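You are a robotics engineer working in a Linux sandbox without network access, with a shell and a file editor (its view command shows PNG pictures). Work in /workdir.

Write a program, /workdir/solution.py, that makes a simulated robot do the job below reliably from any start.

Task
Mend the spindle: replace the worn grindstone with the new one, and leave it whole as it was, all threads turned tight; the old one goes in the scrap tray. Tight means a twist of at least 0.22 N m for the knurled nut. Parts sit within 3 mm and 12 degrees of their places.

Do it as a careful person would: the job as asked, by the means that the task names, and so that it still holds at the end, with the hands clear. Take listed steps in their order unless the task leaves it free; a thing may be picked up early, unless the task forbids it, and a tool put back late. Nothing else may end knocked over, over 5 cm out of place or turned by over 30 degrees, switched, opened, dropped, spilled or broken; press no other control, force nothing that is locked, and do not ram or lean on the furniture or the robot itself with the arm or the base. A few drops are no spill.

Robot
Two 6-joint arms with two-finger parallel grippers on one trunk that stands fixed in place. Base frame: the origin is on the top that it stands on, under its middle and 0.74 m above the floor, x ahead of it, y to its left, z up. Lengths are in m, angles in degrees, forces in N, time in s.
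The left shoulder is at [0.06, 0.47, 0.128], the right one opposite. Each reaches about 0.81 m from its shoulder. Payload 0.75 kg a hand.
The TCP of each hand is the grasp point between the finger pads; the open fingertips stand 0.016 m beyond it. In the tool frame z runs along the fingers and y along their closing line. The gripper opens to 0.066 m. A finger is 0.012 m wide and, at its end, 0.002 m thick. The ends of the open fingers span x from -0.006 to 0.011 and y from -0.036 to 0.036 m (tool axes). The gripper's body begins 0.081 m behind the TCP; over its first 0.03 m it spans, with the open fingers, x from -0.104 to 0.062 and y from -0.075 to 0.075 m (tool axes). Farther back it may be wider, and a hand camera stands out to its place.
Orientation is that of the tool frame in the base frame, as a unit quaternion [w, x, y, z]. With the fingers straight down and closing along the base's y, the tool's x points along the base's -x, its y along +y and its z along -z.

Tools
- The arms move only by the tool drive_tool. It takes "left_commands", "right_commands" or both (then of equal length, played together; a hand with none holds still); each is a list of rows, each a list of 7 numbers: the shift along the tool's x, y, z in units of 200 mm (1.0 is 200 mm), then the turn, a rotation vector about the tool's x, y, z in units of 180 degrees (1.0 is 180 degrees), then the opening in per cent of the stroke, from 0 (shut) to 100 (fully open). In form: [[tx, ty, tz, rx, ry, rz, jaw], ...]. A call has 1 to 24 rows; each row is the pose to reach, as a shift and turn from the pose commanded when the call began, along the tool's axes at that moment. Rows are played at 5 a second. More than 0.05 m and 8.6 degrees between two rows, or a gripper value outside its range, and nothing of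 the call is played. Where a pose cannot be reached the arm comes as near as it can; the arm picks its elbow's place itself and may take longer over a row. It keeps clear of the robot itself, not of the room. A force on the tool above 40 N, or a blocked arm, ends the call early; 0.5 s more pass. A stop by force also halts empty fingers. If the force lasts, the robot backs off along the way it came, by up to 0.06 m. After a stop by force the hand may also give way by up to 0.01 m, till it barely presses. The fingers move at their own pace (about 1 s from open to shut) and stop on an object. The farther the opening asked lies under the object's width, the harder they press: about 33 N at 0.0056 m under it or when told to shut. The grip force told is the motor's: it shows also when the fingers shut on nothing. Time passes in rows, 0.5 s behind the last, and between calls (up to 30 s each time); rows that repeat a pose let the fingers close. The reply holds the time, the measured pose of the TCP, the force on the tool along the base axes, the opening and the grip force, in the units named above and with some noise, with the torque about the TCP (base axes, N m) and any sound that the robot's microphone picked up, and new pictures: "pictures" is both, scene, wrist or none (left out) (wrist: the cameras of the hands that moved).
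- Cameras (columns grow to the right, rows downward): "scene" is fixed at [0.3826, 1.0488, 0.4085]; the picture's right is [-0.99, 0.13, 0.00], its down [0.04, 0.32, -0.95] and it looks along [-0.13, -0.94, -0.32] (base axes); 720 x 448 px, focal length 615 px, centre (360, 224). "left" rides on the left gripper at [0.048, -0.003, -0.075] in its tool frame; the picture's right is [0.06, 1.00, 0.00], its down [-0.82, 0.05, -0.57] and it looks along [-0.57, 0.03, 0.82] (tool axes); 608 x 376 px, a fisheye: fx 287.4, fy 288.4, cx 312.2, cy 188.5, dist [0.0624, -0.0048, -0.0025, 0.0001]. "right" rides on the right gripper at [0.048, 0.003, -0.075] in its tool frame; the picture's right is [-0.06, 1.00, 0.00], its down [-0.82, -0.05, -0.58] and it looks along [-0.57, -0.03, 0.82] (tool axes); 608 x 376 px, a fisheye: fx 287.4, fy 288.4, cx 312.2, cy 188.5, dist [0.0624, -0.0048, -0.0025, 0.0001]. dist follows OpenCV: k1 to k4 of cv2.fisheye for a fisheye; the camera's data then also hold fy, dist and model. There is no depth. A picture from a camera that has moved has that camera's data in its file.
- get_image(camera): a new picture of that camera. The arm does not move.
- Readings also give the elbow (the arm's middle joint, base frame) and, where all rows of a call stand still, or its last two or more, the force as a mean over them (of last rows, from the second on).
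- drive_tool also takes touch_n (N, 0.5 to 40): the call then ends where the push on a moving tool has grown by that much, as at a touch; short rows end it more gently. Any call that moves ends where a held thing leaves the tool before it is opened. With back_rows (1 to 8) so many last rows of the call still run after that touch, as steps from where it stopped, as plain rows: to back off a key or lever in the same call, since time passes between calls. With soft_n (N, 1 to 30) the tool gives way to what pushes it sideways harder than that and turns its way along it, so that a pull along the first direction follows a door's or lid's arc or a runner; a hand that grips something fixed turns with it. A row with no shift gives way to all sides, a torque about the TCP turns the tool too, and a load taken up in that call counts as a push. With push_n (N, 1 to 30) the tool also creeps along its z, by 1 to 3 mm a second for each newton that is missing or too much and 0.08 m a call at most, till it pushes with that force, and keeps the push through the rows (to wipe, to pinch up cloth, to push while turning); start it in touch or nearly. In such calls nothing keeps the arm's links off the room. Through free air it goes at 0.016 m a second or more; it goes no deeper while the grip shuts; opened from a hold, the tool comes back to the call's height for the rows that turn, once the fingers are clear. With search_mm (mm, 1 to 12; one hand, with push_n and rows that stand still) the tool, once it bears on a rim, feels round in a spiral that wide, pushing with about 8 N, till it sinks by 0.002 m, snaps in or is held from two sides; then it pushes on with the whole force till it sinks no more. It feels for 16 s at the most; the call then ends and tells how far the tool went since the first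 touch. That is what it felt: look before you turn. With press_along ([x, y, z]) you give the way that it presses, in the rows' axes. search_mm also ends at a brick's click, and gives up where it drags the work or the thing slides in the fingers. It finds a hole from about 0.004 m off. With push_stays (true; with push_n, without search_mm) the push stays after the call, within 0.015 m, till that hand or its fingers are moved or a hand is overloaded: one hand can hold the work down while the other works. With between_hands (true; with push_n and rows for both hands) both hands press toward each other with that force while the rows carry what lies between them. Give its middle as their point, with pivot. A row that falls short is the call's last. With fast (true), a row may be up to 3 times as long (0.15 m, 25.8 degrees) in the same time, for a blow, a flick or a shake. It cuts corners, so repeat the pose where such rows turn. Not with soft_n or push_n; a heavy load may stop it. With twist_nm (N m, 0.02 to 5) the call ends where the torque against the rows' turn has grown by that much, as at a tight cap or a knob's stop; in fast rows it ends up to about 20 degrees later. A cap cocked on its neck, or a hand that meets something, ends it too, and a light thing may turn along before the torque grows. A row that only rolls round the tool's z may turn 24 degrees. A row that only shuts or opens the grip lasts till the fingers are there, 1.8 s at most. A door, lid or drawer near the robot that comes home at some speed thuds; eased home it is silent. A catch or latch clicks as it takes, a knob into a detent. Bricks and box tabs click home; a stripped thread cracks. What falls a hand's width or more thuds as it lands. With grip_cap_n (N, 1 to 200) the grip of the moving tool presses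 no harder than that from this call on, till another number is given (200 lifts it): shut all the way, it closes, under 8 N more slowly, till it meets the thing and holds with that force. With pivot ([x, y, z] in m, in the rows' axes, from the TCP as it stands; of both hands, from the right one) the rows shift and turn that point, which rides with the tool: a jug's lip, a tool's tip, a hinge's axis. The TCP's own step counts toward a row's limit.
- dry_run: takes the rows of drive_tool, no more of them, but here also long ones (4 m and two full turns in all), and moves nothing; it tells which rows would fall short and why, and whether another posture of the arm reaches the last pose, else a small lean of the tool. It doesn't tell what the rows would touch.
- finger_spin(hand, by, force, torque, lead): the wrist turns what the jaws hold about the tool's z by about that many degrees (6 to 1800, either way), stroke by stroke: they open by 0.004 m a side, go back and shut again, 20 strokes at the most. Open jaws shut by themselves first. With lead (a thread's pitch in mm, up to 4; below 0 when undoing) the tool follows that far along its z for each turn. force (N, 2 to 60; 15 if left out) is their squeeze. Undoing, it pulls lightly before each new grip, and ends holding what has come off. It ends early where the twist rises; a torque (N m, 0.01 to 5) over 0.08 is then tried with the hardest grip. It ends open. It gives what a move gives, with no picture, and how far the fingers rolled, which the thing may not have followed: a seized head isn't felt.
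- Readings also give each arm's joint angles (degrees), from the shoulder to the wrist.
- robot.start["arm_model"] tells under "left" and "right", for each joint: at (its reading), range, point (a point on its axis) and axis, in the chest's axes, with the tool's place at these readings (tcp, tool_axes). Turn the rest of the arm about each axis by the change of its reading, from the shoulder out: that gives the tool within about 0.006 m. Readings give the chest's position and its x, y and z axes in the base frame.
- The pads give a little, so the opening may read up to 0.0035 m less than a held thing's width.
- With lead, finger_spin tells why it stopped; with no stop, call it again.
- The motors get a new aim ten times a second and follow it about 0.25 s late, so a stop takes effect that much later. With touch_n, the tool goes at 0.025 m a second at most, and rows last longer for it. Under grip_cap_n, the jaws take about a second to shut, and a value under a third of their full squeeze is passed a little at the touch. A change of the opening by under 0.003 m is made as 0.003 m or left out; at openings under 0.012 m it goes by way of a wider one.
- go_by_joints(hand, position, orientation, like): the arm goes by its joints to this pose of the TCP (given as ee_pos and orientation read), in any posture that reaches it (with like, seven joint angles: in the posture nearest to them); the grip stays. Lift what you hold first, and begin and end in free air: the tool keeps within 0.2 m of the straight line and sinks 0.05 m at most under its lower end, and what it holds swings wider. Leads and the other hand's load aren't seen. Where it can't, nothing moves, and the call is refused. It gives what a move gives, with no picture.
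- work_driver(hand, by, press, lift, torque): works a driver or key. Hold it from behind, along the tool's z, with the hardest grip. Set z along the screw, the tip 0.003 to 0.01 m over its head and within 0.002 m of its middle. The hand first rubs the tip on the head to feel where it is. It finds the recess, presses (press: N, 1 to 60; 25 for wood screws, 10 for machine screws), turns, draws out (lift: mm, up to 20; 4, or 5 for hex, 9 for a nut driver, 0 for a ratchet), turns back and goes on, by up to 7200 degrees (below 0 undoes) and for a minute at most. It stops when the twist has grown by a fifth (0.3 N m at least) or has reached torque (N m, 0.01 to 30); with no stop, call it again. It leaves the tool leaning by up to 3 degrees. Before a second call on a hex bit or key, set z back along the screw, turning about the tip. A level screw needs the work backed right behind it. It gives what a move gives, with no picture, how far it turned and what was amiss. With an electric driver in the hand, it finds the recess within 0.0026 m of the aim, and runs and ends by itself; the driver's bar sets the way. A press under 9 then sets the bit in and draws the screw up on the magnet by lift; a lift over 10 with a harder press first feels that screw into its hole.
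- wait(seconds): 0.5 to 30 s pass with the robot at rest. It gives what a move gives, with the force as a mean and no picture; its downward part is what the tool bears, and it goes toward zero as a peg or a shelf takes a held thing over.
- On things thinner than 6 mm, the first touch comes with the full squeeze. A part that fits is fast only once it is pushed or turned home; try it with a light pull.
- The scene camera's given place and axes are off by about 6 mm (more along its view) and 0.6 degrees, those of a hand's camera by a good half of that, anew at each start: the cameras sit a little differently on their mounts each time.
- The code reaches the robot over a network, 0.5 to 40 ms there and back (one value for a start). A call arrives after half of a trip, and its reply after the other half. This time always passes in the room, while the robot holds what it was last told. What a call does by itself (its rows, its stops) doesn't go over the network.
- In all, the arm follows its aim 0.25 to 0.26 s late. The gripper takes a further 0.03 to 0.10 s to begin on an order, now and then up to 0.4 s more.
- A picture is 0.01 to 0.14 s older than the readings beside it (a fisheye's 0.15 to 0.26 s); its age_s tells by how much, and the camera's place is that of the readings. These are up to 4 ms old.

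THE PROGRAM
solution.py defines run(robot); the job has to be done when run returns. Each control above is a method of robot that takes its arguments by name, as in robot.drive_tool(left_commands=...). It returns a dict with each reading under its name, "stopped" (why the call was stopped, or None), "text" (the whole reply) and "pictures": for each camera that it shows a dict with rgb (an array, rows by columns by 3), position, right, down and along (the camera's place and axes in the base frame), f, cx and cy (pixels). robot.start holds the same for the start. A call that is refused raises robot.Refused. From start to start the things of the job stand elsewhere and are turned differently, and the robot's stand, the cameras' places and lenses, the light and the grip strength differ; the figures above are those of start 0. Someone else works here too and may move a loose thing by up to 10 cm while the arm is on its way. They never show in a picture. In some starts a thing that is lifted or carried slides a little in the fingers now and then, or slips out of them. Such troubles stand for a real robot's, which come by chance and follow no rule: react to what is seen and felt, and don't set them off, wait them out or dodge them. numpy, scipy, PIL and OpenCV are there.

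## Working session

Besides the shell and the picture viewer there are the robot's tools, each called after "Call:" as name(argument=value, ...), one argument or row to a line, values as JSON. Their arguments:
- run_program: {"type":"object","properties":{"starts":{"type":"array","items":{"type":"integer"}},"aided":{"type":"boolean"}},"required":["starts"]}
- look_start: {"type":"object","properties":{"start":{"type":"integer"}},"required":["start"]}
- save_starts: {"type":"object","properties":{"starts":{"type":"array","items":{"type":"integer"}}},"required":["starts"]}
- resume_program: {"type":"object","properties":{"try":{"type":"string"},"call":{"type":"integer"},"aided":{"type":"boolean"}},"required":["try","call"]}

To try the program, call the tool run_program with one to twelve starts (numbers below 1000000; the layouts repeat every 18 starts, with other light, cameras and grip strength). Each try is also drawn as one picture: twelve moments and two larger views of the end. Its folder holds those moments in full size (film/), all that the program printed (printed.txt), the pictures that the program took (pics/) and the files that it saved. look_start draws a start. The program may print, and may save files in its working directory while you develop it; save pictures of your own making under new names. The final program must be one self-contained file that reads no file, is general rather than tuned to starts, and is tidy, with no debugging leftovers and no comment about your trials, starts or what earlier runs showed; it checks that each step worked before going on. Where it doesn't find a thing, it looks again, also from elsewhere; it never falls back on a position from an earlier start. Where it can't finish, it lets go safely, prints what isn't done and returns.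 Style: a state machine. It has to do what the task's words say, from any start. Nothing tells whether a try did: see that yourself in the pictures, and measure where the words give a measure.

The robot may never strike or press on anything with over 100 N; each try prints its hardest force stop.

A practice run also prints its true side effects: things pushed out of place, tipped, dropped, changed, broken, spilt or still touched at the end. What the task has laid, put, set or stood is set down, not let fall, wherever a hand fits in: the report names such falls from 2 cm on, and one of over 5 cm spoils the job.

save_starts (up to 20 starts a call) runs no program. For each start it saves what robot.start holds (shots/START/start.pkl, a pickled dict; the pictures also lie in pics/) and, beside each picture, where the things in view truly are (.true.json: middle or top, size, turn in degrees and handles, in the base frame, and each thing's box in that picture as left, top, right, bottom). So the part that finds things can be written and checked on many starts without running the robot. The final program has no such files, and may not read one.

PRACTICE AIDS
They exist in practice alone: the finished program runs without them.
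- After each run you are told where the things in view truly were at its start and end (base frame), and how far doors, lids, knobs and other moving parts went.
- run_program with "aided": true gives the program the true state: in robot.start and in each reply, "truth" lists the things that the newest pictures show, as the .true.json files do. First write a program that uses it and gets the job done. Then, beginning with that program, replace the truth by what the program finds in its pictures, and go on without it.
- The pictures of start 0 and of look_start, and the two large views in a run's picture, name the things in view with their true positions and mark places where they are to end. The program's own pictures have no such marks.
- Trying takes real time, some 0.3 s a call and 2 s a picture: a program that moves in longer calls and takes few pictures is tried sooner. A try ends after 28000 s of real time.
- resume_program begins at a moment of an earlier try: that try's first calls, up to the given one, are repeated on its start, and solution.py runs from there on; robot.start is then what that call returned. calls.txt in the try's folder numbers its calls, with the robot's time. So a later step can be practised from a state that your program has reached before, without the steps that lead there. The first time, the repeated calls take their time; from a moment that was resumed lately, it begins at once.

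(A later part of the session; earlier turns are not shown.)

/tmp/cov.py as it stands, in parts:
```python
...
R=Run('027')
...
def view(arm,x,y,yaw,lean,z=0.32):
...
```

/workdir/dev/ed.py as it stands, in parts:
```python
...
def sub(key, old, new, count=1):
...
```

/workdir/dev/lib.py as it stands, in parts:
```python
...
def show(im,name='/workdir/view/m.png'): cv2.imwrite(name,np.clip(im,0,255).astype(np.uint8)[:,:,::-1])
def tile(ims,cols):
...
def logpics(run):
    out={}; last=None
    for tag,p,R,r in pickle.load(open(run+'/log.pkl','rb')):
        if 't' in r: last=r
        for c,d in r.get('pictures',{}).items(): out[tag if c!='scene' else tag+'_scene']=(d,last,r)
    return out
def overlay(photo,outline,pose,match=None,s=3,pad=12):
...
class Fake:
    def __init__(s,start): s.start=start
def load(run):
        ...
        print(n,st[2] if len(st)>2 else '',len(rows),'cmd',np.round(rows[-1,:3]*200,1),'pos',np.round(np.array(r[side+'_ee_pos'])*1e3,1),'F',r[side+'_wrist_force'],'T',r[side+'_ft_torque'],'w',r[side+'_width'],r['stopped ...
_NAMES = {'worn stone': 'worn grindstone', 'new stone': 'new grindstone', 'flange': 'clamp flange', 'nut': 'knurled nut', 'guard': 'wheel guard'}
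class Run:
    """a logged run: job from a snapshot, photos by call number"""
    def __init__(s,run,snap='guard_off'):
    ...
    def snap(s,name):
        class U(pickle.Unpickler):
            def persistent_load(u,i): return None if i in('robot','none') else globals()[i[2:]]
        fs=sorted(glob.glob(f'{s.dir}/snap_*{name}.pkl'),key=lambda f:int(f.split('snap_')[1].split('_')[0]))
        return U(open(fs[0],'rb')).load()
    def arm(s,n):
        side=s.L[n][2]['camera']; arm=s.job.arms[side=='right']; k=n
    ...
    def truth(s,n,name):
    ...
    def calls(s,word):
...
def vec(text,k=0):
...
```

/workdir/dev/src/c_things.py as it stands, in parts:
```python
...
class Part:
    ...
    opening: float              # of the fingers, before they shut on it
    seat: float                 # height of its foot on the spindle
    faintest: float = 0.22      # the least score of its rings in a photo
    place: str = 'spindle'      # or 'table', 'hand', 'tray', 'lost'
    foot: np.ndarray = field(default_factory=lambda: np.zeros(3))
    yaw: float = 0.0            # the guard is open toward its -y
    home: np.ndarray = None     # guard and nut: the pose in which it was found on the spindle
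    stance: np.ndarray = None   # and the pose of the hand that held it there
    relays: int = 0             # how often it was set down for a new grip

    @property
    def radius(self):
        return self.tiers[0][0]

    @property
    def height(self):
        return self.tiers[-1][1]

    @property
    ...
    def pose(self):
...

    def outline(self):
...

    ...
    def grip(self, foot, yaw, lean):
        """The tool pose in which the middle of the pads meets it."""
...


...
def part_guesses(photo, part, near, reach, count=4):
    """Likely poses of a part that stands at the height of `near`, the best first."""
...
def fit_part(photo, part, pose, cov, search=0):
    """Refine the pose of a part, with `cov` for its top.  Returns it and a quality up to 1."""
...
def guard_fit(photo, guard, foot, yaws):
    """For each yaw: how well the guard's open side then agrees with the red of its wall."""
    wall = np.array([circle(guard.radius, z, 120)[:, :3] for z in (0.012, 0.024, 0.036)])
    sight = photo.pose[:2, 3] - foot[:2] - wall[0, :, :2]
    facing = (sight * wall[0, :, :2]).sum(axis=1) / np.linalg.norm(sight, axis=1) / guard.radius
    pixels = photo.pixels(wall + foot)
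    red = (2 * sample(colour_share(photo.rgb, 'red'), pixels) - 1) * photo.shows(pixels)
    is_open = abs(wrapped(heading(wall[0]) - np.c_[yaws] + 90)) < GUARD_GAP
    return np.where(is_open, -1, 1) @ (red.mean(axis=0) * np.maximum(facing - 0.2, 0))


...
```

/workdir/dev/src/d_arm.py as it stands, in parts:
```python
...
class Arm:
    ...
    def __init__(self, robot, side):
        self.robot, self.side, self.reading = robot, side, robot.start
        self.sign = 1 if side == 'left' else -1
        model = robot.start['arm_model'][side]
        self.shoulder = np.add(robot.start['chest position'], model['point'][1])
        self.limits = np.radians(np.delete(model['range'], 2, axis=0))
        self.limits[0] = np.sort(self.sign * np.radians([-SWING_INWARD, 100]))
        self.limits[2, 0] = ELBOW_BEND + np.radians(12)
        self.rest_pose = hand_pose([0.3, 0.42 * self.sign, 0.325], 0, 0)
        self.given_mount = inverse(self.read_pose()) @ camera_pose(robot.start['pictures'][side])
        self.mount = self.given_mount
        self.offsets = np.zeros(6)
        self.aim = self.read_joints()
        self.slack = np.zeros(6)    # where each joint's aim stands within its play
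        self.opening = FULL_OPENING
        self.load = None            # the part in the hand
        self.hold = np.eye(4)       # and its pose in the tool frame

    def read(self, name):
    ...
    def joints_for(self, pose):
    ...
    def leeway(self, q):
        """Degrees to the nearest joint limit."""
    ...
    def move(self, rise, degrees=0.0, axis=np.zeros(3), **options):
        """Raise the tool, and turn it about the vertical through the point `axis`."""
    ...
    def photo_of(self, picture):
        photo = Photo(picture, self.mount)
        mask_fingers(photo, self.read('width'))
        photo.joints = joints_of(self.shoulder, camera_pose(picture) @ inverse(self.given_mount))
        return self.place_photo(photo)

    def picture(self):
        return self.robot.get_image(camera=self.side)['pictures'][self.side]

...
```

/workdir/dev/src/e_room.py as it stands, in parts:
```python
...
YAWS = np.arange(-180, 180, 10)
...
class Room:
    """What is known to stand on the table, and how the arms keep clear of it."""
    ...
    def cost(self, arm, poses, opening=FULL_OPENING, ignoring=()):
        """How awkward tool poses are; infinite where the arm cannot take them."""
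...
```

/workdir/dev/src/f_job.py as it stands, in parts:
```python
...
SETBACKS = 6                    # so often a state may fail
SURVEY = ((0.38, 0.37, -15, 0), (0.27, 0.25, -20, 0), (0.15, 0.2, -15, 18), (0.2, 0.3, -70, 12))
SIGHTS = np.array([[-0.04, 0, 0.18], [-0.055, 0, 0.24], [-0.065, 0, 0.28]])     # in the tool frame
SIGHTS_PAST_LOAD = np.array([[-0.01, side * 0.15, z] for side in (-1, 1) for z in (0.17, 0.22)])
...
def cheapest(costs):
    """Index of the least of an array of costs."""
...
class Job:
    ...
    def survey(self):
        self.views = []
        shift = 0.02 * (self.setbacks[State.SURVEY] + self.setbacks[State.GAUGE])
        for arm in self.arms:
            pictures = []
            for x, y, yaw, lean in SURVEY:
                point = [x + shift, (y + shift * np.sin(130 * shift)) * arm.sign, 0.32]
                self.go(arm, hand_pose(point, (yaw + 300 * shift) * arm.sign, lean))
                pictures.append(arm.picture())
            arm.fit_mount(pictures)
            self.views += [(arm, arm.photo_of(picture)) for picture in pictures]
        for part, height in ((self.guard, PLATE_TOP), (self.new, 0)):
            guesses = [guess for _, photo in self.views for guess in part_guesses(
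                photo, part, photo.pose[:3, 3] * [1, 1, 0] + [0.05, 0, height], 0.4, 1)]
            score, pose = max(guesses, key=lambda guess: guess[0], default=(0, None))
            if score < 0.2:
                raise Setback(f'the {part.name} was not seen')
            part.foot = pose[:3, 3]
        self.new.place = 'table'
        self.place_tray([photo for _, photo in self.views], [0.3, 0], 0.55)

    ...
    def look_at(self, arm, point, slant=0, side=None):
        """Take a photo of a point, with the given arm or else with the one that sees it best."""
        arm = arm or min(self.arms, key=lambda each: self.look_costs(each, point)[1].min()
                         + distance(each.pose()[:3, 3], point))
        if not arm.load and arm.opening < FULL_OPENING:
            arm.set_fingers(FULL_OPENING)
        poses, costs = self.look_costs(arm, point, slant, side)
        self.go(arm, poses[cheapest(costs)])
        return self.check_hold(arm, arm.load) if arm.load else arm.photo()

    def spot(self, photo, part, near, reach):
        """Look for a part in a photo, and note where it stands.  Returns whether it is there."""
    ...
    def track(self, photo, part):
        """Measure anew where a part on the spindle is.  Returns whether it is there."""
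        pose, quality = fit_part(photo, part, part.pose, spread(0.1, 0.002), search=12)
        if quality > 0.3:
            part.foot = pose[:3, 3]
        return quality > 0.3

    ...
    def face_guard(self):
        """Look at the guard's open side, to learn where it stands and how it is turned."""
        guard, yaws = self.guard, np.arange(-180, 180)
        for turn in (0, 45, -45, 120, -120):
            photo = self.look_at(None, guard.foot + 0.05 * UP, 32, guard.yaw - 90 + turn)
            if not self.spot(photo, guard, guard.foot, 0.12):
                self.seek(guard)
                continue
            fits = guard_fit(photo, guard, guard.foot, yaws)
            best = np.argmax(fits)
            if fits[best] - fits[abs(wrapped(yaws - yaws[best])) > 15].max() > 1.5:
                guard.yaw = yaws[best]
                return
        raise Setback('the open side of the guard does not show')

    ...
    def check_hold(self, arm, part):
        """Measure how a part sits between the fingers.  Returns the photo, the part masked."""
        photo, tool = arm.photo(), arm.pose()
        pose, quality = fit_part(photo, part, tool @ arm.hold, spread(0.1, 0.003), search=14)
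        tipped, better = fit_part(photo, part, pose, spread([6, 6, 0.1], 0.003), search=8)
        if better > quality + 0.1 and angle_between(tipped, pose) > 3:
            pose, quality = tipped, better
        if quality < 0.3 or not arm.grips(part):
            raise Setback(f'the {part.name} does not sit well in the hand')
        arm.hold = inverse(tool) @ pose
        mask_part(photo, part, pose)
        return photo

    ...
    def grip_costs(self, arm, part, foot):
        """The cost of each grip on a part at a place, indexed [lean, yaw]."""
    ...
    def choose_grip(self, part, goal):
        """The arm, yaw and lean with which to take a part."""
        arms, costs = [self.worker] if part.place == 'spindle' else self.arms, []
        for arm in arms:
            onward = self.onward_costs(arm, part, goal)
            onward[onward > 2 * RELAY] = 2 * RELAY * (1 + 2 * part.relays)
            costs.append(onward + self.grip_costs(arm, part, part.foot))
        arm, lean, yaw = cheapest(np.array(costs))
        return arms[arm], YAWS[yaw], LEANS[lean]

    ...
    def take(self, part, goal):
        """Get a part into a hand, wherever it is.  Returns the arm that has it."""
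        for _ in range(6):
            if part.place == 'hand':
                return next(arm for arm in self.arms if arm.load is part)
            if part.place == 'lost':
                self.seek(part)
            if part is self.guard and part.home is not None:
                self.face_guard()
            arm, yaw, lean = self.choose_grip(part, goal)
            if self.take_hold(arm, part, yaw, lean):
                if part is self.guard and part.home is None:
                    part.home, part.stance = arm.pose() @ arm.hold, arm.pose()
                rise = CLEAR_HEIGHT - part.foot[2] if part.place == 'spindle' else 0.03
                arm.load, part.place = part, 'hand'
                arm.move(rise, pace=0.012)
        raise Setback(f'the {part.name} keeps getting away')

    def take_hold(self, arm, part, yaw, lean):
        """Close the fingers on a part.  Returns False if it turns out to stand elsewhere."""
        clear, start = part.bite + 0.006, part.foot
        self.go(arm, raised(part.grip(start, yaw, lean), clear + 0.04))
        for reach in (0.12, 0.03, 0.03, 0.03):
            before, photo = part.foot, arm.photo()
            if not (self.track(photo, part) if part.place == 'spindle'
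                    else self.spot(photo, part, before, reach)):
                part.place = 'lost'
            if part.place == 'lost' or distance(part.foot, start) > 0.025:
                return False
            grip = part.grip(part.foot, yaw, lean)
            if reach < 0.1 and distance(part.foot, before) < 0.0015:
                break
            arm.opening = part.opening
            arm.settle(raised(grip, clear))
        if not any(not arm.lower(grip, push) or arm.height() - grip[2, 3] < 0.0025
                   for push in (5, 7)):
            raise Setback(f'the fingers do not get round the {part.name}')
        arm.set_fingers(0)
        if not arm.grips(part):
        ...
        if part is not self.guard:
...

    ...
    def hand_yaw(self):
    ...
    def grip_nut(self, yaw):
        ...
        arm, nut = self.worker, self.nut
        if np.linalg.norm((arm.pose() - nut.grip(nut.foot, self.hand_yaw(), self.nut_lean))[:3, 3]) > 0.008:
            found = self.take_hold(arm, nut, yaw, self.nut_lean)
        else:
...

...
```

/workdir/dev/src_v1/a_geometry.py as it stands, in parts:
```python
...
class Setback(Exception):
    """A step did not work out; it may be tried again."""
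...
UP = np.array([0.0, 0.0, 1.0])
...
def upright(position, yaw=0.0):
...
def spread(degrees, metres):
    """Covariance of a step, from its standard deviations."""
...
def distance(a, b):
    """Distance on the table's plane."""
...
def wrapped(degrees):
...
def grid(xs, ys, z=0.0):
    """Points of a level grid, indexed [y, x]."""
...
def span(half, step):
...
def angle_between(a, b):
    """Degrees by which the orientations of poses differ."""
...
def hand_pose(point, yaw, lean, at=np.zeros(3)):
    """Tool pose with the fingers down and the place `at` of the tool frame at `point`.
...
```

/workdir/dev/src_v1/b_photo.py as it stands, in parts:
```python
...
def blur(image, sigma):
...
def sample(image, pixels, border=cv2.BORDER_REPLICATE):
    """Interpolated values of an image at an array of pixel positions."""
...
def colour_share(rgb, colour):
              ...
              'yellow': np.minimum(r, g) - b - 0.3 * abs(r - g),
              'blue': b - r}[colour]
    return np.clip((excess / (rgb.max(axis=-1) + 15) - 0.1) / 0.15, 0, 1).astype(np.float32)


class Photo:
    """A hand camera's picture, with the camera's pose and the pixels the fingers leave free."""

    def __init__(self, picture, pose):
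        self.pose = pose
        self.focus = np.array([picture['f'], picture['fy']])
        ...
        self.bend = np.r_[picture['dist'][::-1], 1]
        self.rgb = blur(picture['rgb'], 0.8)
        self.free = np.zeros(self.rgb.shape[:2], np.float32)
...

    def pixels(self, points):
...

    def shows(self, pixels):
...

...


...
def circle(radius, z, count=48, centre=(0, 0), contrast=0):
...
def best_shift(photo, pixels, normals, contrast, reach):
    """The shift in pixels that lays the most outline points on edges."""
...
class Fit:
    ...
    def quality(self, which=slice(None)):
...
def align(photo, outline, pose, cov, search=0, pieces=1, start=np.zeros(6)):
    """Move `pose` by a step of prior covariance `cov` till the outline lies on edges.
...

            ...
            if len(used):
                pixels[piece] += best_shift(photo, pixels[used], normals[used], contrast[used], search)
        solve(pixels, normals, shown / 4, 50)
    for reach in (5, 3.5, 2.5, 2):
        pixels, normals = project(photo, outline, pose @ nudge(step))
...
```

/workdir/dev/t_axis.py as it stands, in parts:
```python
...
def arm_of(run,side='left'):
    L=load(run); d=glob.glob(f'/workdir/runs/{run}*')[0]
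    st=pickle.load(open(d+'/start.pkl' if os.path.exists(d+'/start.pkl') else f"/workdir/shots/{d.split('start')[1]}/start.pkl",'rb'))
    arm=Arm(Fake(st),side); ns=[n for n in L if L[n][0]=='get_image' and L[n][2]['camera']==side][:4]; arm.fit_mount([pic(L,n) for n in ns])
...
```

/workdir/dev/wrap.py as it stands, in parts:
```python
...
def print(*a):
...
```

View /workdir/view/m.png

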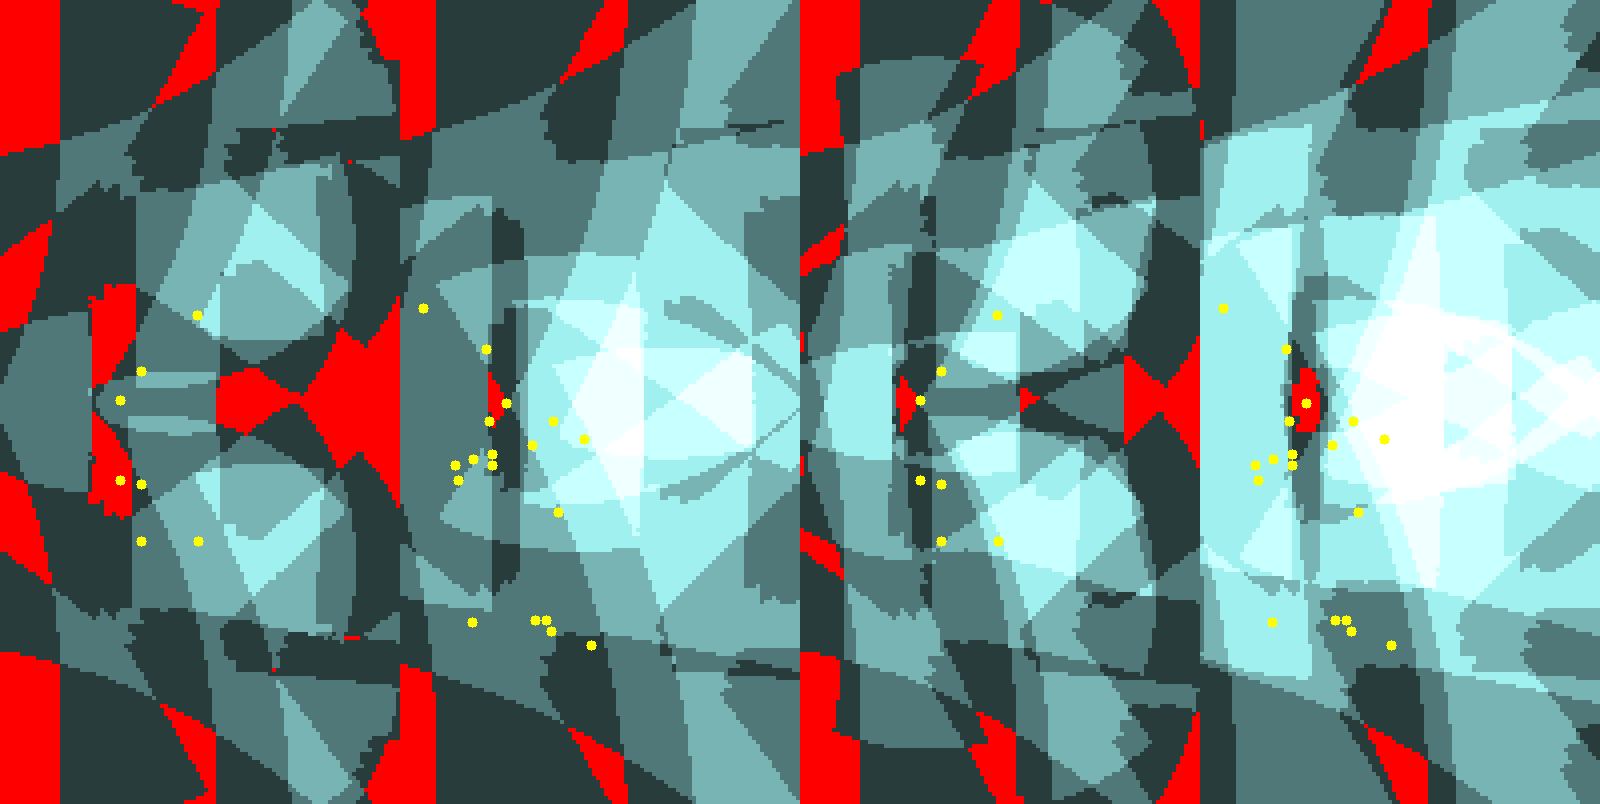

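```bash
cd /workdir; cat > /tmp/cov2.py <<'E'
__name__='x'
exec(open('/tmp/cov.py').read())
import copy
A=R.job.arms; room=Room(A,[]); 
base={a:view(a,0.3,0.3,0,0) for a in A}
pts=grid(np.arange(0.03,0.42,0.012),span(0.38,0.012)); 
okG=(distance(pts,[0,0])>0.14)&(pts[...,0]>0.11)&(pts[...,0]<0.34)&(abs(pts[...,1])<0.28)
okS=(distance(pts,[0,0])>0.09)&(distance(pts,[0.06,0.47])>0.14)&(distance(pts,[0.06,-0.47])>0.14)
def cov1(x,y,yaw,lean,z=0.32):
    out=[0,0]
    for a in A:
        ph=base[a]; pose=hand_pose([x,y*a.sign,z],yaw*a.sign,lean); ph.pose=pose@a.mount
        if a.leeway(a.joints_for(pose))<5.5 or not np.isfinite(room.cost(a,pose[None])[0]): return None
        for k,(h,r) in enumerate(((0.147,0.03),(0.025,0.035))):
            P=pts+h*UP
            ok=np.all([ph.shows(ph.pixels(P+o)) for o in circle(r,0,6)[:,:3]],axis=0)&(distance(P,ph.pose[:3,3])<1.0*(ph.pose[2,3]-h))
            # mast shadow
            e=ph.pose[:2,3]; d=P[...,:2]-e; t=np.clip(-(d@e)/(d*d).sum(-1),0,1); ok&=np.linalg.norm(e+t[...,None]*d,axis=-1)>0.06
            out[k]=out[k]+ok
    return np.array(out)
def score(n): 
    f=np.array([0,1,1.35,1.5]); n=np.minimum(n,3); return f[n[0]][okG].mean()+f[n[1]][okS].mean()
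C={}
for x in np.arange(0.12,0.41,0.04):
  for y in np.arange(0.04,0.41,0.04):
    for yaw in (-90,-65,-40,-15,10,35):
      for lean in (-15,0,15,30):
        for z in (0.32,0.36):
          c=cov1(x,y,yaw,lean,z)
          if c is not None: C[(round(x,2),round(y,2),yaw,lean,z)]=c
print(len(C))
n=sum(cov1(*s) if cov1(*s) is not None else 0 for s in SURVEY); print([cov1(*s) is None for s in SURVEY],score(n),(n[0][okG]==0).mean(),(n[1][okS]==0).mean())
for it in range(2):
    r=sorted(C,key=lambda k:-score(n+C[k]))[:4]; print([(k,round(score(n+C[k]),3)) for k in r]); n=n+C[r[0]]; print((n[0][okG]==0).mean(),(n[1][okS]==0).mean())
# free choice of 5
S=[]
for it in range(5):
    n=sum(C[k] for k in S); S.append(max(C,key=lambda k:score(n+C[k])))
for it in range(15):
    S.pop(0); n=sum(C[k] for k in S); S.append(max(C,key=lambda k:score(n+C[k])))
n=sum(C[k] for k in S); print(S,score(n),(n[0][okG]==0).mean(),(n[1][okS]==0).mean())
pickle.dump(C,open('/tmp/C.pkl','wb'))
E
time python3 /tmp/cov2.py
```

```text
1432
[False, False, False, False] 2.2993605418717498 0.20438799076212472 0.021618903971845148
[((np.float64(0.2), np.float64(0.2), 35, 30, 0.36), np.float64(2.787)), ((np.float64(0.2), np.float64(0.24), 35, 30, 0.36), np.float64(2.777)), ((np.float64(0.16), np.float64(0.04), 35, 30, 0.36), np.float64(2.762)), ((np.float64(0.12), np.float64(0.04), 35, 30, 0.36), np.float64(2.76))]
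0.010392609699769052 0.0
[((np.float64(0.2), np.float64(0.24), 35, 30, 0.36), np.float64(2.939)), ((np.float64(0.16), np.float64(0.12), -15, 15, 0.32), np.float64(2.935)), ((np.float64(0.12), np.float64(0.04), 35, 30, 0.36), np.float64(2.932)), ((np.float64(0.16), np.float64(0.2), 35, 15, 0.36), np.float64(2.931))]
0.0 0.0
[(np.float64(0.16), np.float64(0.04), 35, 30, 0.36), (np.float64(0.24), np.float64(0.24), 35, 30, 0.36), (np.float64(0.16), np.float64(0.04), 10, 30, 0.32), (np.float64(0.24), np.float64(0.16), 35, 0, 0.36), (np.float64(0.12), np.float64(0.2), 35, 15, 0.36)] 2.9952843990678524 0.0 0.0
real	0m36.280s
user	0m30.793s
sys	0m1.623s
```

```bash
cd /workdir; cat > /tmp/a.py <<'E'
exec(open('/workdir/dev/lib.py').read())
import re
def tint(p):
    t=p['rgb'][330:370,np.r_[10:110,500:600]].mean(axis=(0,1)); return t/t.mean()
for run in ('026','027'):
    R=Run(run); st=pickle.load(open(R.dir+'/start.pkl','rb'))
    T={s:tint(st['pictures'][s]) for s in ('left','right')}; print(run,T)
    for word in ('spot','track','check_hold'):
        for n,l in R.calls(word):
            if n>392: continue
            for part in R.job.parts:
                if part.name in l and part.name in('flange','worn stone','new stone') and R.L[n][0]=='get_image':
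                    t=R.truth(n,part.name)
                    if not t: continue
                    ph=R.P(n); side=R.L[n][2]['camera']
                    if word=='check_hold': pose=R.arm(n).pose()@upright(vec(l)); foot=pose[:3,3]
                    else: foot=vec(l[l.index('='):])
                    name,radius,height=part.colour or (None,0.8*part.rings[1][0],part.height)
                    px=ph.pixels(circle(radius,height,16)[:,:3]+foot); rgb=sample(ph.rgb,px[None])[0][ph.shows(px[None])[0]]
                    f=lambda c:np.round(np.median((c[:,2]-c[:,0])/(c.max(axis=1)+15)),2)
                    print(n,word,part.name,side,np.round(np.median(rgb,axis=0)),f(rgb),f(rgb/T[side]))
E
python3 /tmp/a.py
```

```text
026 {'left': array([1.0305, 1.0063, 0.9631]), 'right': array([0.9935, 0.9921, 1.0144])}
219 spot worn stone left [116. 109. 102.] -0.11 -0.05
222 spot new stone left [ 56.  88. 143.] 0.56 0.58
224 spot new stone left [ 47.  76. 125.] 0.55 0.58
231 spot new stone left [ 46.  73. 120.] 0.55 0.57
273 spot flange left [118. 117. 120.] 0.01 0.07
277 spot flange left [96. 95. 97.] 0.0 0.06
160 track flange left [127. 126. 128.] 0.01 0.06
164 track flange left [131. 131. 132.] 0.0 0.06
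188 track worn stone left [95. 90. 83.] -0.11 -0.05
192 track worn stone left [93. 89. 82.] -0.1 -0.05
270 track new stone left [ 42.  63. 103.] 0.53 0.56
305 track flange left [151. 151. 152.] 0.0 0.06
170 check_hold flange left [104. 104. 104.] -0.0 0.06
174 check_hold flange left [105. 104. 105.] 0.0 0.06
200 check_hold worn stone left [78. 74. 68.] -0.1 -0.05
204 check_hold worn stone left [79. 74. 69.] -0.11 -0.06
206 check_hold worn stone left [74. 70. 65.] -0.11 -0.06
241 check_hold new stone left [ 39.  63. 104.] 0.54 0.56
244 check_hold new stone left [ 41.  64. 105.] 0.55 0.58
246 check_hold new stone left [ 40.  64. 106.] 0.56 0.58
283 check_hold flange left [60. 60. 60.] -0.0 0.05
287 check_hold flange left [125. 124. 126.] 0.0 0.06
289 check_hold flange left [115. 115. 116.] 0.0 0.06
027 {'left': array([0.8697, 1.0172, 1.1131]), 'right': array([0.9841, 1.01  , 1.0059])}
289 spot worn stone right [131. 129. 122.] -0.06 -0.08
299 spot worn stone right [102. 101.  95.] -0.06 -0.08
328 spot worn stone right [141. 140. 132.] -0.06 -0.08
331 spot new stone left [ 44.  83. 148.] 0.64 0.56
333 spot new stone left [ 38.  73. 131.] 0.64 0.56
340 spot new stone left [ 41.  77. 138.] 0.63 0.55
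386 spot flange left [103. 120. 135.] 0.21 0.02
388 spot flange left [180. 206. 228.] 0.2 -0.01
390 spot flange left [ 85.  98. 111.] 0.21 0.02
392 spot flange left [162. 185. 207.] 0.2 -0.0
222 track flange left [104. 119. 134.] 0.2 0.01
226 track flange left [ 89. 103. 115.] 0.2 0.01
251 track worn stone left [74. 82. 83.] 0.1 -0.1
261 track worn stone left [57. 63. 65.] 0.1 -0.09
383 track new stone left [ 30.  57. 101.] 0.62 0.54
232 check_hold flange left [53. 63. 70.] 0.2 0.02
236 check_hold flange left [31. 37. 43.] 0.2 0.05
270 check_hold worn stone left [58. 65. 66.] 0.1 -0.09
274 check_hold worn stone left [58. 64. 65.] 0.1 -0.09
309 check_hold worn stone right [88. 86. 82.] -0.06 -0.08
313 check_hold worn stone right [110. 109. 104.] -0.06 -0.08
315 check_hold worn stone right [93. 92. 87.] -0.06 -0.07
349 check_hold new stone left [ 36.  68. 119.] 0.63 0.55
352 check_hold new stone left [ 33.  64. 115.] 0.63 0.55
354 check_hold new stone left [ 32.  63. 113.] 0.63 0.55
```

```bash
cd /workdir; grep -v fit_part runs/026_start18/out.txt | sed -n '/guard_on/,$p' | cut -c1-200
```

```text
 424  498.5 guard_on 
 424  498.5  bring guard spindle
 424  498.5   take guard spindle
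 424  498.5    face_guard 
 424  498.5     look_at None (200.0,357.6,50.5) 32 -254.7
 426  503.1      travel . left (185.2,441.4,214.1) y100/l40 = None miss (-8.1,-2.5,-2.5)
 427  503.1     = . 
 427  503.1     spot . guard (200.0,357.6,0.5) 0.12 = True (197.5,359.9,-4.3) err(3.5,1.9,-4.3) tilt 0 yaw -164.0
 427  503.1     look_at None (197.5,359.9,45.7) 32 -209.7
 429  509.4      travel . left (136.3,395.2,216.0) y-30/l-10 = None miss (-2.9,-16.7,7.7)
 430  509.4     = . 
 430  509.4     spot . guard (197.5,359.9,-4.3) 0.12 = True (200.5,358.5,-1.2) err(6.5,0.5,-1.2) tilt 0 yaw -164.0
 430  509.4    choose_grip guard spindle = (left, -80, 0) 
 430  509.4    take_hold left guard -80 0
 431  512.1     travel . left (201.0,356.0,195.8) y-80/l-0 = None miss (3.3,9.3,-2.8)
 432  512.1     spot . guard (200.5,358.5,-1.2) 0.12 = True (198.5,358.6,-1.4) err(4.5,0.6,-1.4) tilt 0 yaw -164.0
 435  515.4     settle left (198.9,356.2,155.6) y-80/l-0 = None miss (-0.2,0.2,0.1) 0.3deg
 436  515.4     spot . guard (198.5,358.6,-1.4) 0.03 = True (199.3,358.2,-1.0) err(5.3,0.2,-1.0) tilt 0 yaw -164.0
 441  519.5     lower left (199.7,355.7,137.0) y-80/l-0 5 = False miss (0.4,0.6,-0.3) F [0.9, -1.3, 2.6]
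 443  520.8     check_hold left guard = . hold (1.9,0.3,135.8) w 0.025 err(6.1,0.3,0.6) tilt 1 yaw -164.0
 443  520.8    = True w 0.025 hold (1.9,0.3,135.8)
 444  522.4   = left 
 444  522.4   fit_on left
 446  526.1    travel . left (254.7,174.8,272.0) y-53/l0 = None miss (7.9,-0.1,-1.6)
 447  526.1    check_hold left guard = . hold (1.4,0.2,135.8) w 0.025 err(5.9,0.5,1.6) tilt 0 yaw -138.0
 447  526.1    slide_on left (254.5,175.2,149.5) y-53/l0
 450  528.4     settle left (254.5,175.2,257.0) y-53/l0 = None miss (-0.0,0.1,0.2) 0.3deg
 479  549.4     lower left (254.5,175.2,137.5) y-53/l0 5 = True miss (1.1,-0.8,12.9) F [1.2, -2.8, 9.6]
 487  555.4      ** stopped: None heard: snap
 488  556.1     press left (254.5,175.2,149.5) y-53/l0 35 = True miss (-0.2,-0.3,-0.4) F [13.0, 13.7, 17.3, 15.9, 20.4, 21.1, 24.3, 0.5]
 488  556.1    = True 
 488  556.1   = True 
 488  556.1  = left 
 490  558.8  let_go left spindle = None 
 491  558.8  track . guard = True (253.3,176.7,15.7) err(5.3,-0.3,3.7) tilt 0 yaw -136.0
 491  558.8 check 
 491  558.8  face_guard 
 491  558.8   look_at None (253.3,176.7,65.7) 32 -225.1
 493  561.6    travel . left (207.9,230.8,236.0) y-50/l-10 = None miss (-1.1,1.0,1.4)
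 494  561.6   = . 
 494  561.6   spot . guard (253.3,176.7,15.7) 0.12 = True (253.2,176.9,13.3) err(5.2,-0.1,1.3) tilt 0 yaw -136.0
 494  561.6   look_at None (253.2,176.9,63.3) 32 -180.1
 495  563.8    travel . left (186.8,201.1,233.7) y-20/l-10 = None miss (0.1,-1.9,-0.5)
 496  563.8   = . 
 496  563.8   spot . guard (253.2,176.9,13.3) 0.12 = True (254.0,176.6,13.3) err(6.0,-0.4,1.3) tilt 0 yaw -136.0
 496  563.8 leave 
 496  563.8  recover 
 497  566.7  travel . left (300.0,420.0,325.0) y-0/l-0 = None miss (-5.9,1.9,-4.8)
```

```bash
cd /workdir; cat > /tmp/a.py <<'E'
exec(open('/workdir/dev/lib.py').read())
R=Run('026'); ims=[]
for n,foot in ((427,(197.5,359.9,-4.3)),(430,(200.5,358.5,-1.2)),(494,(253.2,176.9,13.3)),(496,(254.0,176.6,13.3))):
    ph=R.P(n); foot=np.array(foot)/1e3; g=R.job.guard; yaws=np.arange(-180,180)
    fits=guard_fit(ph,g,foot,yaws); b=np.argmax(fits)
    print(n,yaws[b],np.round(fits[(b+np.arange(-30,31,5))%360],1), fits[abs(wrapped(yaws-yaws[b]))>15].max())
    wall=np.vstack([circle(g.radius,z,60) for z in (0.012,0.024,0.036)])
    ims.append(overlay(ph,wall,upright(foot),s=3,pad=50))
show(tile(ims,4))
E
python3 /tmp/a.py
```

```text
427 -161 [13.2 14.9 15.6 16.7 17.2 17.2 17.3 17.2 16.3 15.  14.1 12.1  9.7] 16.65806345869309
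430 -162 [ 4.4  5.8  8.6 11.7 13.2 16.4 19.6 19.4 16.4 13.6 11.1 10.   8. ] 13.63537568367271
494 -144 [ 3.9  4.1  5.2  7.1  8.   9.4 10.1  9.9 10.  10.   8.8  7.   5.9] 9.583350899921776
496 -136 [ 4.3  7.5 10.6 12.2 15.1 17.8 19.9 19.2 17.4 15.9 15.3 14.4 13.5] 15.894249980961485
```

View /workdir/view/m.png

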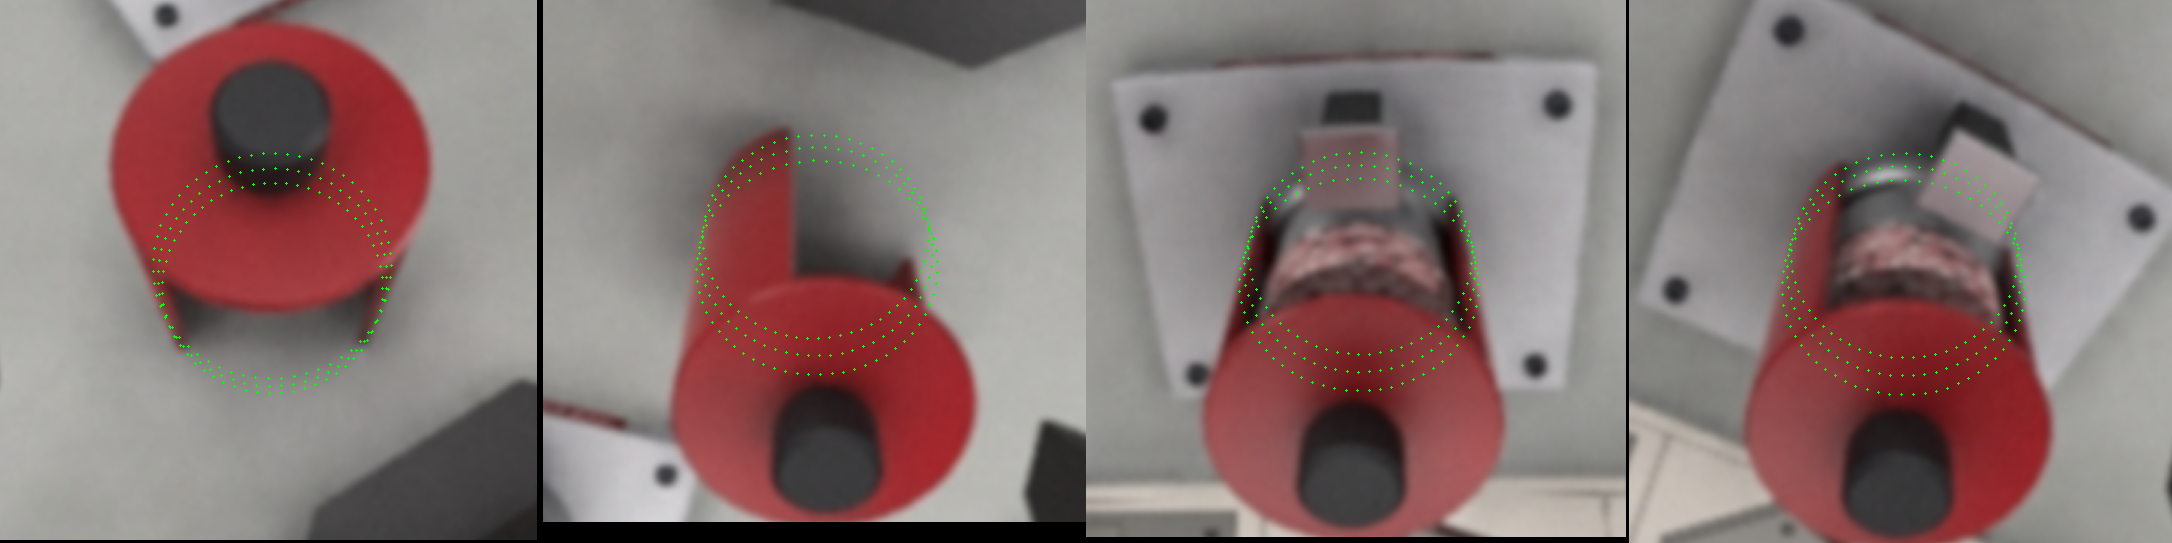

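```bash
cd /workdir; cat dev/ed.py; cat > /tmp/e.py <<'E'
import sys; sys.path.insert(0,'/workdir/dev')
from ed import *
sub('b',"""              'blue': b - r}[colour]""","""              'blue': 0.88 * b - r}[colour]""")
sub('b',"""    def __init__(self, picture, pose):
        self.pose = pose""","""    def __init__(self, picture, pose, tint=1.0):
        self.pose = pose""")
sub('b',"""self.rgb = blur(picture['rgb'], 0.8)""","""self.rgb = blur(np.minimum(picture['rgb'] / tint, 255 / np.max(tint)), 0.8)""")
sub('b',"""class Photo:""",'''def camera_tint(picture):
    """The colour cast of a hand camera, from the grey fingers in its lower corners."""
    colour = picture['rgb'][-46:-6, np.r_[10:110, -110:-10]].mean(axis=(0, 1)) + 1
    return colour / colour.max()


class Photo:''')
sub('b',"""                pixels[piece] += best_shift(photo, pixels[used], normals[used], contrast[used], search)
""","""                pixels[piece] += best_shift(photo, pixels[used], normals[used], contrast[used],
                                            search)
""")
sub('d',"""        self.mount = self.given_mount
""","""        self.mount = self.given_mount
        self.tint = camera_tint(robot.start['pictures'][side])
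""")
sub('d',"photo = Photo(picture, self.mount)","photo = Photo(picture, self.mount, self.tint)")
sub('c',"""circle(guard.radius, z, 120)""","""circle(guard.radius, z, 240)""")
sub('c',"""    return np.where(is_open, -1, 1) @ (red.mean(axis=0) * np.maximum(facing - 0.2, 0))""",
"""    return np.where(is_open, -0.5, 0.5) @ (red.mean(axis=0) * np.maximum(facing - 0.2, 0))""")
sub('c',"""    relays: int = 0             # how often it was set down for a new grip
""","""    relays: int = 0             # how often it was set down for a new grip
    tried: tuple = ()           # the yaws at which taking it has failed
""")
sub('f',"""SURVEY = ((0.38, 0.37, -15, 0), (0.27, 0.25, -20, 0), (0.15, 0.2, -15, 18), (0.2, 0.3, -70, 12))
""","""SURVEY = (([0.38, 0.37, 0.32], -15, 0), ([0.27, 0.25, 0.32], -20, 0), ([0.2, 0.2, 0.36], 35, 30),
          ([0.15, 0.2, 0.32], -15, 18), ([0.2, 0.3, 0.32], -70, 12))    # left TCP, yaw and lean
""")
sub('f',"""            for x, y, yaw, lean in SURVEY:
                point = [x + shift, (y + shift * np.sin(130 * shift)) * arm.sign, 0.32]
""","""            for (x, y, z), yaw, lean in SURVEY:
                point = [x + shift, (y + shift * np.sin(130 * shift)) * arm.sign, z]
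""")
sub('f',"""            score, pose = max(guesses, key=lambda guess: guess[0], default=(0, None))
            if score < 0.2:
                raise Setback(f'the {part.name} was not seen')
            part.foot = pose[:3, 3]
""","""            scores, feet = [score for score, _ in guesses], [pose[:3, 3] for _, pose in guesses]
            if max(scores, default=0) < 0.2:
                raise Setback(f'the {part.name} was not seen')
            support = [np.dot(scores, distance(feet, foot) < 0.04) for foot in feet]
            part.foot = feet[np.argmax(np.add(support, scores))]
""")
sub('f',"for turn in (0, 45, -45, 120, -120):","for turn in (50, -50, 130, -130, 0):")
sub('f',"angle_between(tipped, pose) > 3:","angle_between(tipped, pose) > 5.5:")
sub('f',"""            costs.append(onward + self.grip_costs(arm, part, part.foot))
        arm, lean, yaw = cheapest(np.array(costs))""","""            costs.append(onward + self.grip_costs(arm, part, part.foot))
        failed = sum(abs(wrapped(YAWS - yaw)) < 25 for yaw in part.tried)
        arm, lean, yaw = cheapest(np.array(costs) + failed)""")
sub('f',"""            if self.take_hold(arm, part, yaw, lean):
                if part is""","""            part.tried += (yaw,)
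            if self.take_hold(arm, part, yaw, lean):
                if part is""")
sub('f',"""                arm.load, part.place = part, 'hand'
                arm.move(rise""","""                arm.load, part.place, part.tried = part, 'hand', ()
                arm.move(rise""")
sub('f',"""            if not (self.track(photo, part) if part.place == 'spindle'
                    else self.spot(photo, part, before, reach)):
                part.place = 'lost'
""","""            loose = part.place != 'spindle'
            if not (loose and self.spot(photo, part, before, reach) or self.track(photo, part)):
                part.place = 'lost'
""")
sub('f','"""Measure anew where a part on the spindle is.  Returns whether it is there."""','"""Measure anew where a part is that cannot be far off.  Returns whether it is there."""')
sub('f',"""        if np.linalg.norm((arm.pose() - nut.grip(nut.foot, self.hand_yaw(), self.nut_lean))[:3, 3]) > 0.008:
""","""        around = nut.grip(nut.foot, self.hand_yaw(), self.nut_lean)
        if np.linalg.norm((arm.pose() - around)[:3, 3]) > 0.008:
""")
E
python3 /tmp/e.py; grep -n "tint" dev/src/*.py
```

```text
import glob
def sub(key, old, new, count=1):
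    path=glob.glob(f'/workdir/dev/src/{key}_*.py')[0] if len(key)==1 else f'/workdir/dev/{key}'
    s=open(path).read(); assert old in s, (path, old[:70]); open(path,'w').write(s.replace(old,new,count))
def between(key, a, b, new):
    path=glob.glob(f'/workdir/dev/src/{key}_*.py')[0]
    s=open(path).read(); i=s.index(a); j=s.index(b,i); open(path,'w').write(s[:i]+new+s[j:])
dev/src/b_photo.py:35:def camera_tint(picture):
dev/src/b_photo.py:44:    def __init__(self, picture, pose, tint=1.0):
dev/src/b_photo.py:49:        self.rgb = blur(np.minimum(picture['rgb'] / tint, 255 / np.max(tint)), 0.8)
dev/src/d_arm.py:24:        self.tint = camera_tint(robot.start['pictures'][side])
dev/src/d_arm.py:187:        photo = Photo(picture, self.mount, self.tint)
```

```bash
cd /workdir; python3 - <<'E'
import sys; sys.path.insert(0,'/workdir/dev')
from ed import *
sub('b',"255 / np.max(tint)","255")
sub('lib.py',"""        return U(open(fs[0],'rb')).load()
""","""        job=U(open(fs[0],'rb')).load(); st=pickle.load(open(s.dir+'/start.pkl','rb'))
        for a in job.arms: a.tint=camera_tint(st['pictures'][a.side])
        return job
""")
E
cat > /tmp/a.py <<'E'
exec(open('/workdir/dev/lib.py').read())
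for run in ('026','027'):
    R=Run(run)
    for word in ('spot',):
        for n,l in R.calls(word):
            if n>392 and run=='027': continue
            for part in R.job.parts:
                if l.split()[4:4+len(part.name.split())]==part.name.split() and R.L[n][0]=='get_image':
                    ph=R.P(n); near=vec(l); part.place='table'
                    g=part_guesses(ph,part,near,0.12)
                    print(n,part.name,[round(float(s),2) for s,_ in g], round(fit_part(ph,part,g[0][1],spread(0.1,[.002,.002,.003]))[1],2) if g else '')
E
python3 /tmp/a.py; sed -n 1,60p dev/t_plan.py
```

```text
219 worn stone [0.39, 0.21, 0.2, 0.2] 0.75
222 new stone [0.7, 0.07, 0.07, 0.06] 0.52
224 new stone [0.71, 0.06, 0.06, 0.06] 0.51
231 new stone [0.69, 0.06, 0.06, 0.06] 0.52
273 flange [0.76, 0.26, 0.26, 0.22] 0.81
277 flange [0.67, 0.29, 0.24, 0.23] 0.71
308 nut [0.91, 0.13, 0.13, 0.13] 1.0
321 nut [0.9, 0.15, 0.12, 0.11] 0.95
427 guard [0.79, 0.11, 0.06, 0.05] 0.91
430 guard [0.75, 0.07, 0.07, 0.06] 0.93
432 guard [0.79, 0.13, 0.06, 0.05] 0.89
436 guard [0.73, 0.12, 0.07] 0.86
494 guard [0.69, 0.07, 0.07, 0.07] 0.93
496 guard [0.72, 0.1, 0.09, 0.08] 0.92
289 worn stone [0.29, 0.16, 0.15, 0.14] 0.55
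299 worn stone [0.27, 0.22, 0.2, 0.18] 0.52
328 worn stone [0.39, 0.26, 0.26, 0.24] 0.82
331 new stone [0.73, 0.07, 0.06, 0.06] 0.42
333 new stone [0.73, 0.08, 0.06, 0.06] 0.41
340 new stone [0.71, 0.08, 0.06, 0.06] 0.39
386 flange [0.73, 0.27, 0.26, 0.26] 0.68
388 flange [0.76, 0.24, 0.13] 0.85
390 flange [0.64, 0.26, 0.23, 0.2] 0.77
392 flange [0.8, 0.41, 0.26] 0.89
"""offline planning check with true layouts"""
from lib import *
from t_cal import Fake
import time
def layout(s):
    T={}
    for f in glob.glob(f'/workdir/shots/{s}/pics/*.true.json'):
        for t in json.load(open(f))['things']:
            if 'centre' in t: T[t['name']]=t
    D=pickle.load(open('/tmp/surv.pkl','rb'))
    if s in D: T={**D[s][2],**T}
    return T
def setup(s):
    T=layout(s); j=Job(Fake(s)); r=j.room; P=lambda n: upright(np.r_[T[n]['centre'][:2],0],T[n]['yaw'])
    r.spindle=P('wheel guard'); r.tray=P('scrap tray'); r.leaflet=P('leaflet') if 'leaflet' in T else upright([.43,.02,0],-135); r.ground=0
    for p in j.parts[:4]: p.foot=r.spindle[:3,3]+p.seat*UP
    j.guard.yaw=T['wheel guard']['yaw']; j.new.foot=P('new grindstone')[:3,3]; j.new.place='table'
    pts=grid(np.arange(0,.6,.02),span(.5,.02)).reshape(-1,3); loc=apply(inverse(r.spindle),pts)
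    r.spots=pts[(loc[:,1]>-.3)&(loc[:,1]<.45)]
    j.worker=min(j.arms,key=lambda a:distance(a.shoulder,j.guard.foot)); return j
def desc(p): return f"{heading(-p[:3,0]):.0f}/{np.degrees(np.arcsin(p[2,0])):.0f}"
def take(j,p,goal):
    if p is j.nut and p.place=='spindle': arm,yaw,lean=j.worker,j.stroke[1],j.nut_lean
    else: arm,yaw,lean=j.choose_grip(p,goal)
    g=p.grip(p.foot,yaw,lean)
    if p is not j.guard: p.yaw=yaw
    if p in (j.guard,j.nut) and p.home is None: p.home,p.stance=p.pose,g
    arm.hold=inverse(g)@p.pose; arm.load=p; p.place='hand'; return arm,f'{arm.side[0]}{desc(g)}'
def park(j,arm,goal):
    P=j.choose_spot(arm,goal); p=arm.load; p.foot=P[:3,3]; p.yaw=heading(P[:3,0]); p.place='table'; arm.load=None
    return f'>({P[0,3]:.2f},{P[1,3]:.2f})'
if __name__=='__main__':
  for s in map(int,sys.argv[1:]) if sys.argv[1:] else range(18):
    j=setup(s); t0=time.time(); j.choose_stroke(); h=[a for a in j.arms if a is not j.worker][0]
    j.room.ground=LEAFLET_TOP-.01; hc=j.look_costs(h,j.guard.foot+.05*UP,25,h.sign*110)[1].min(); j.room.ground=0; j.gauged=[j.worker]+[h]*int(hc<=5)
    o=f'{s:2d} h{hc:.1f} stroke {j.stroke[0]}..{j.stroke[1]}/{j.nut_lean}'
    try:
        for p in (j.guard,j.nut,j.flange):
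            a,d=take(j,p,'table'); o+=f' {p.name[0].upper()}:{d}'+park(j,a,'spindle')
        for p,goal in ((j.worn,'tray'),(j.new,'spindle'),(j.flange,'spindle'),(j.nut,'spindle'),(j.guard,'spindle')):
            o+=f' {p.name[:3]}:'
            for k in range(3):
                a,d=take(j,p,goal); o+=d
                if goal=='tray':
                    foot=j.room.tray[:3,3]+.004*UP; c=j.room.handling_cost(a,p,upright(foot,YAWS)@inverse(a.hold),foot).min(); x=f'/{j.look_costs(a,foot)[1].min():.1f}'
                else:
                    homes=p.home[None] if p is j.guard else upright(j.room.seat(p),YAWS); foot=j.room.seat(p)
                    cs=j.fitting_costs(a,p,homes@inverse(a.hold)); cs=cs+(0 if p is j.guard else j.shaft_looks(a,homes@inverse(a.hold))[1].min(-1)/2); c=cs.min(); R=(homes[np.argmin(cs)]@inverse(a.hold))[:3,:3]
                    sights=np.array([[.017,sd*(p.radius+.035),z] for z in (.07,.09) for sd in (-1,1)]); x='' if p is j.guard else f'/{j.room.cost(a,frame(R,j.room.spindle[:3,3]+SHAFT_TOP*UP-sights@R.T),p.width).min():.1f}'
                if c<=2*RELAY: o+=f'[{c:.1f}{x}]'; p.place=goal; p.foot=foot; a.load=None; break
                o+=park(j,a,goal); p.relays+=1
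    except Setback as e: o+=' !!'+str(e)
    print(o,f'{time.time()-t0:.1f}s')
```

```bash
cd /workdir; cat > /tmp/a.py <<'E'
exec(open('/workdir/dev/lib.py').read())
ims=[]
for run,n,name in (('026',224,'new'),('027',340,'new'),('027',349,'new'),('027',299,'worn'),('027',261,'worn'),('027',270,'worn')):
    R=Run(run); part=getattr(R.job,name); part.place='table'
    l=[l for l in R.lines if int(l.split()[0])==n and part.name in l and 'fit_part' in l][0]
    ph=R.P(n); pose=upright(vec(l[l.index('='):]))
    out=part.outline(); fit=align(ph,out,pose,spread(0.1,0.003),5)
    r=np.linalg.norm(out[:,:2],axis=1); print(n,[round(fit.quality(np.isclose(r,x)),2) for x,_ in part.rings],ph.grain)
    ims.append(overlay(ph,out,fit.pose,fit.match,s=4,pad=8))
show(tile(ims,3))
E
python3 /tmp/a.py
```

```text
224 [np.float64(0.63), np.float64(0.63), np.float64(0.37)] 2.5211402773857117
340 [np.float64(0.54), np.float64(0.89), np.float64(0.04)] 2.621642827987671
349 [np.float64(0.54), np.float64(0.96), np.float64(0.11)] 2.7324187755584717
299 [np.float64(0.76), np.float64(0.52), np.float64(0.37)] 2.240113705396652
261 [np.float64(0.86), np.float64(0.47), np.float64(0.52)] 2.716435670852661
270 [np.float64(0.87), np.float64(0.47), np.float64(0.63)] 2.917358696460724
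```

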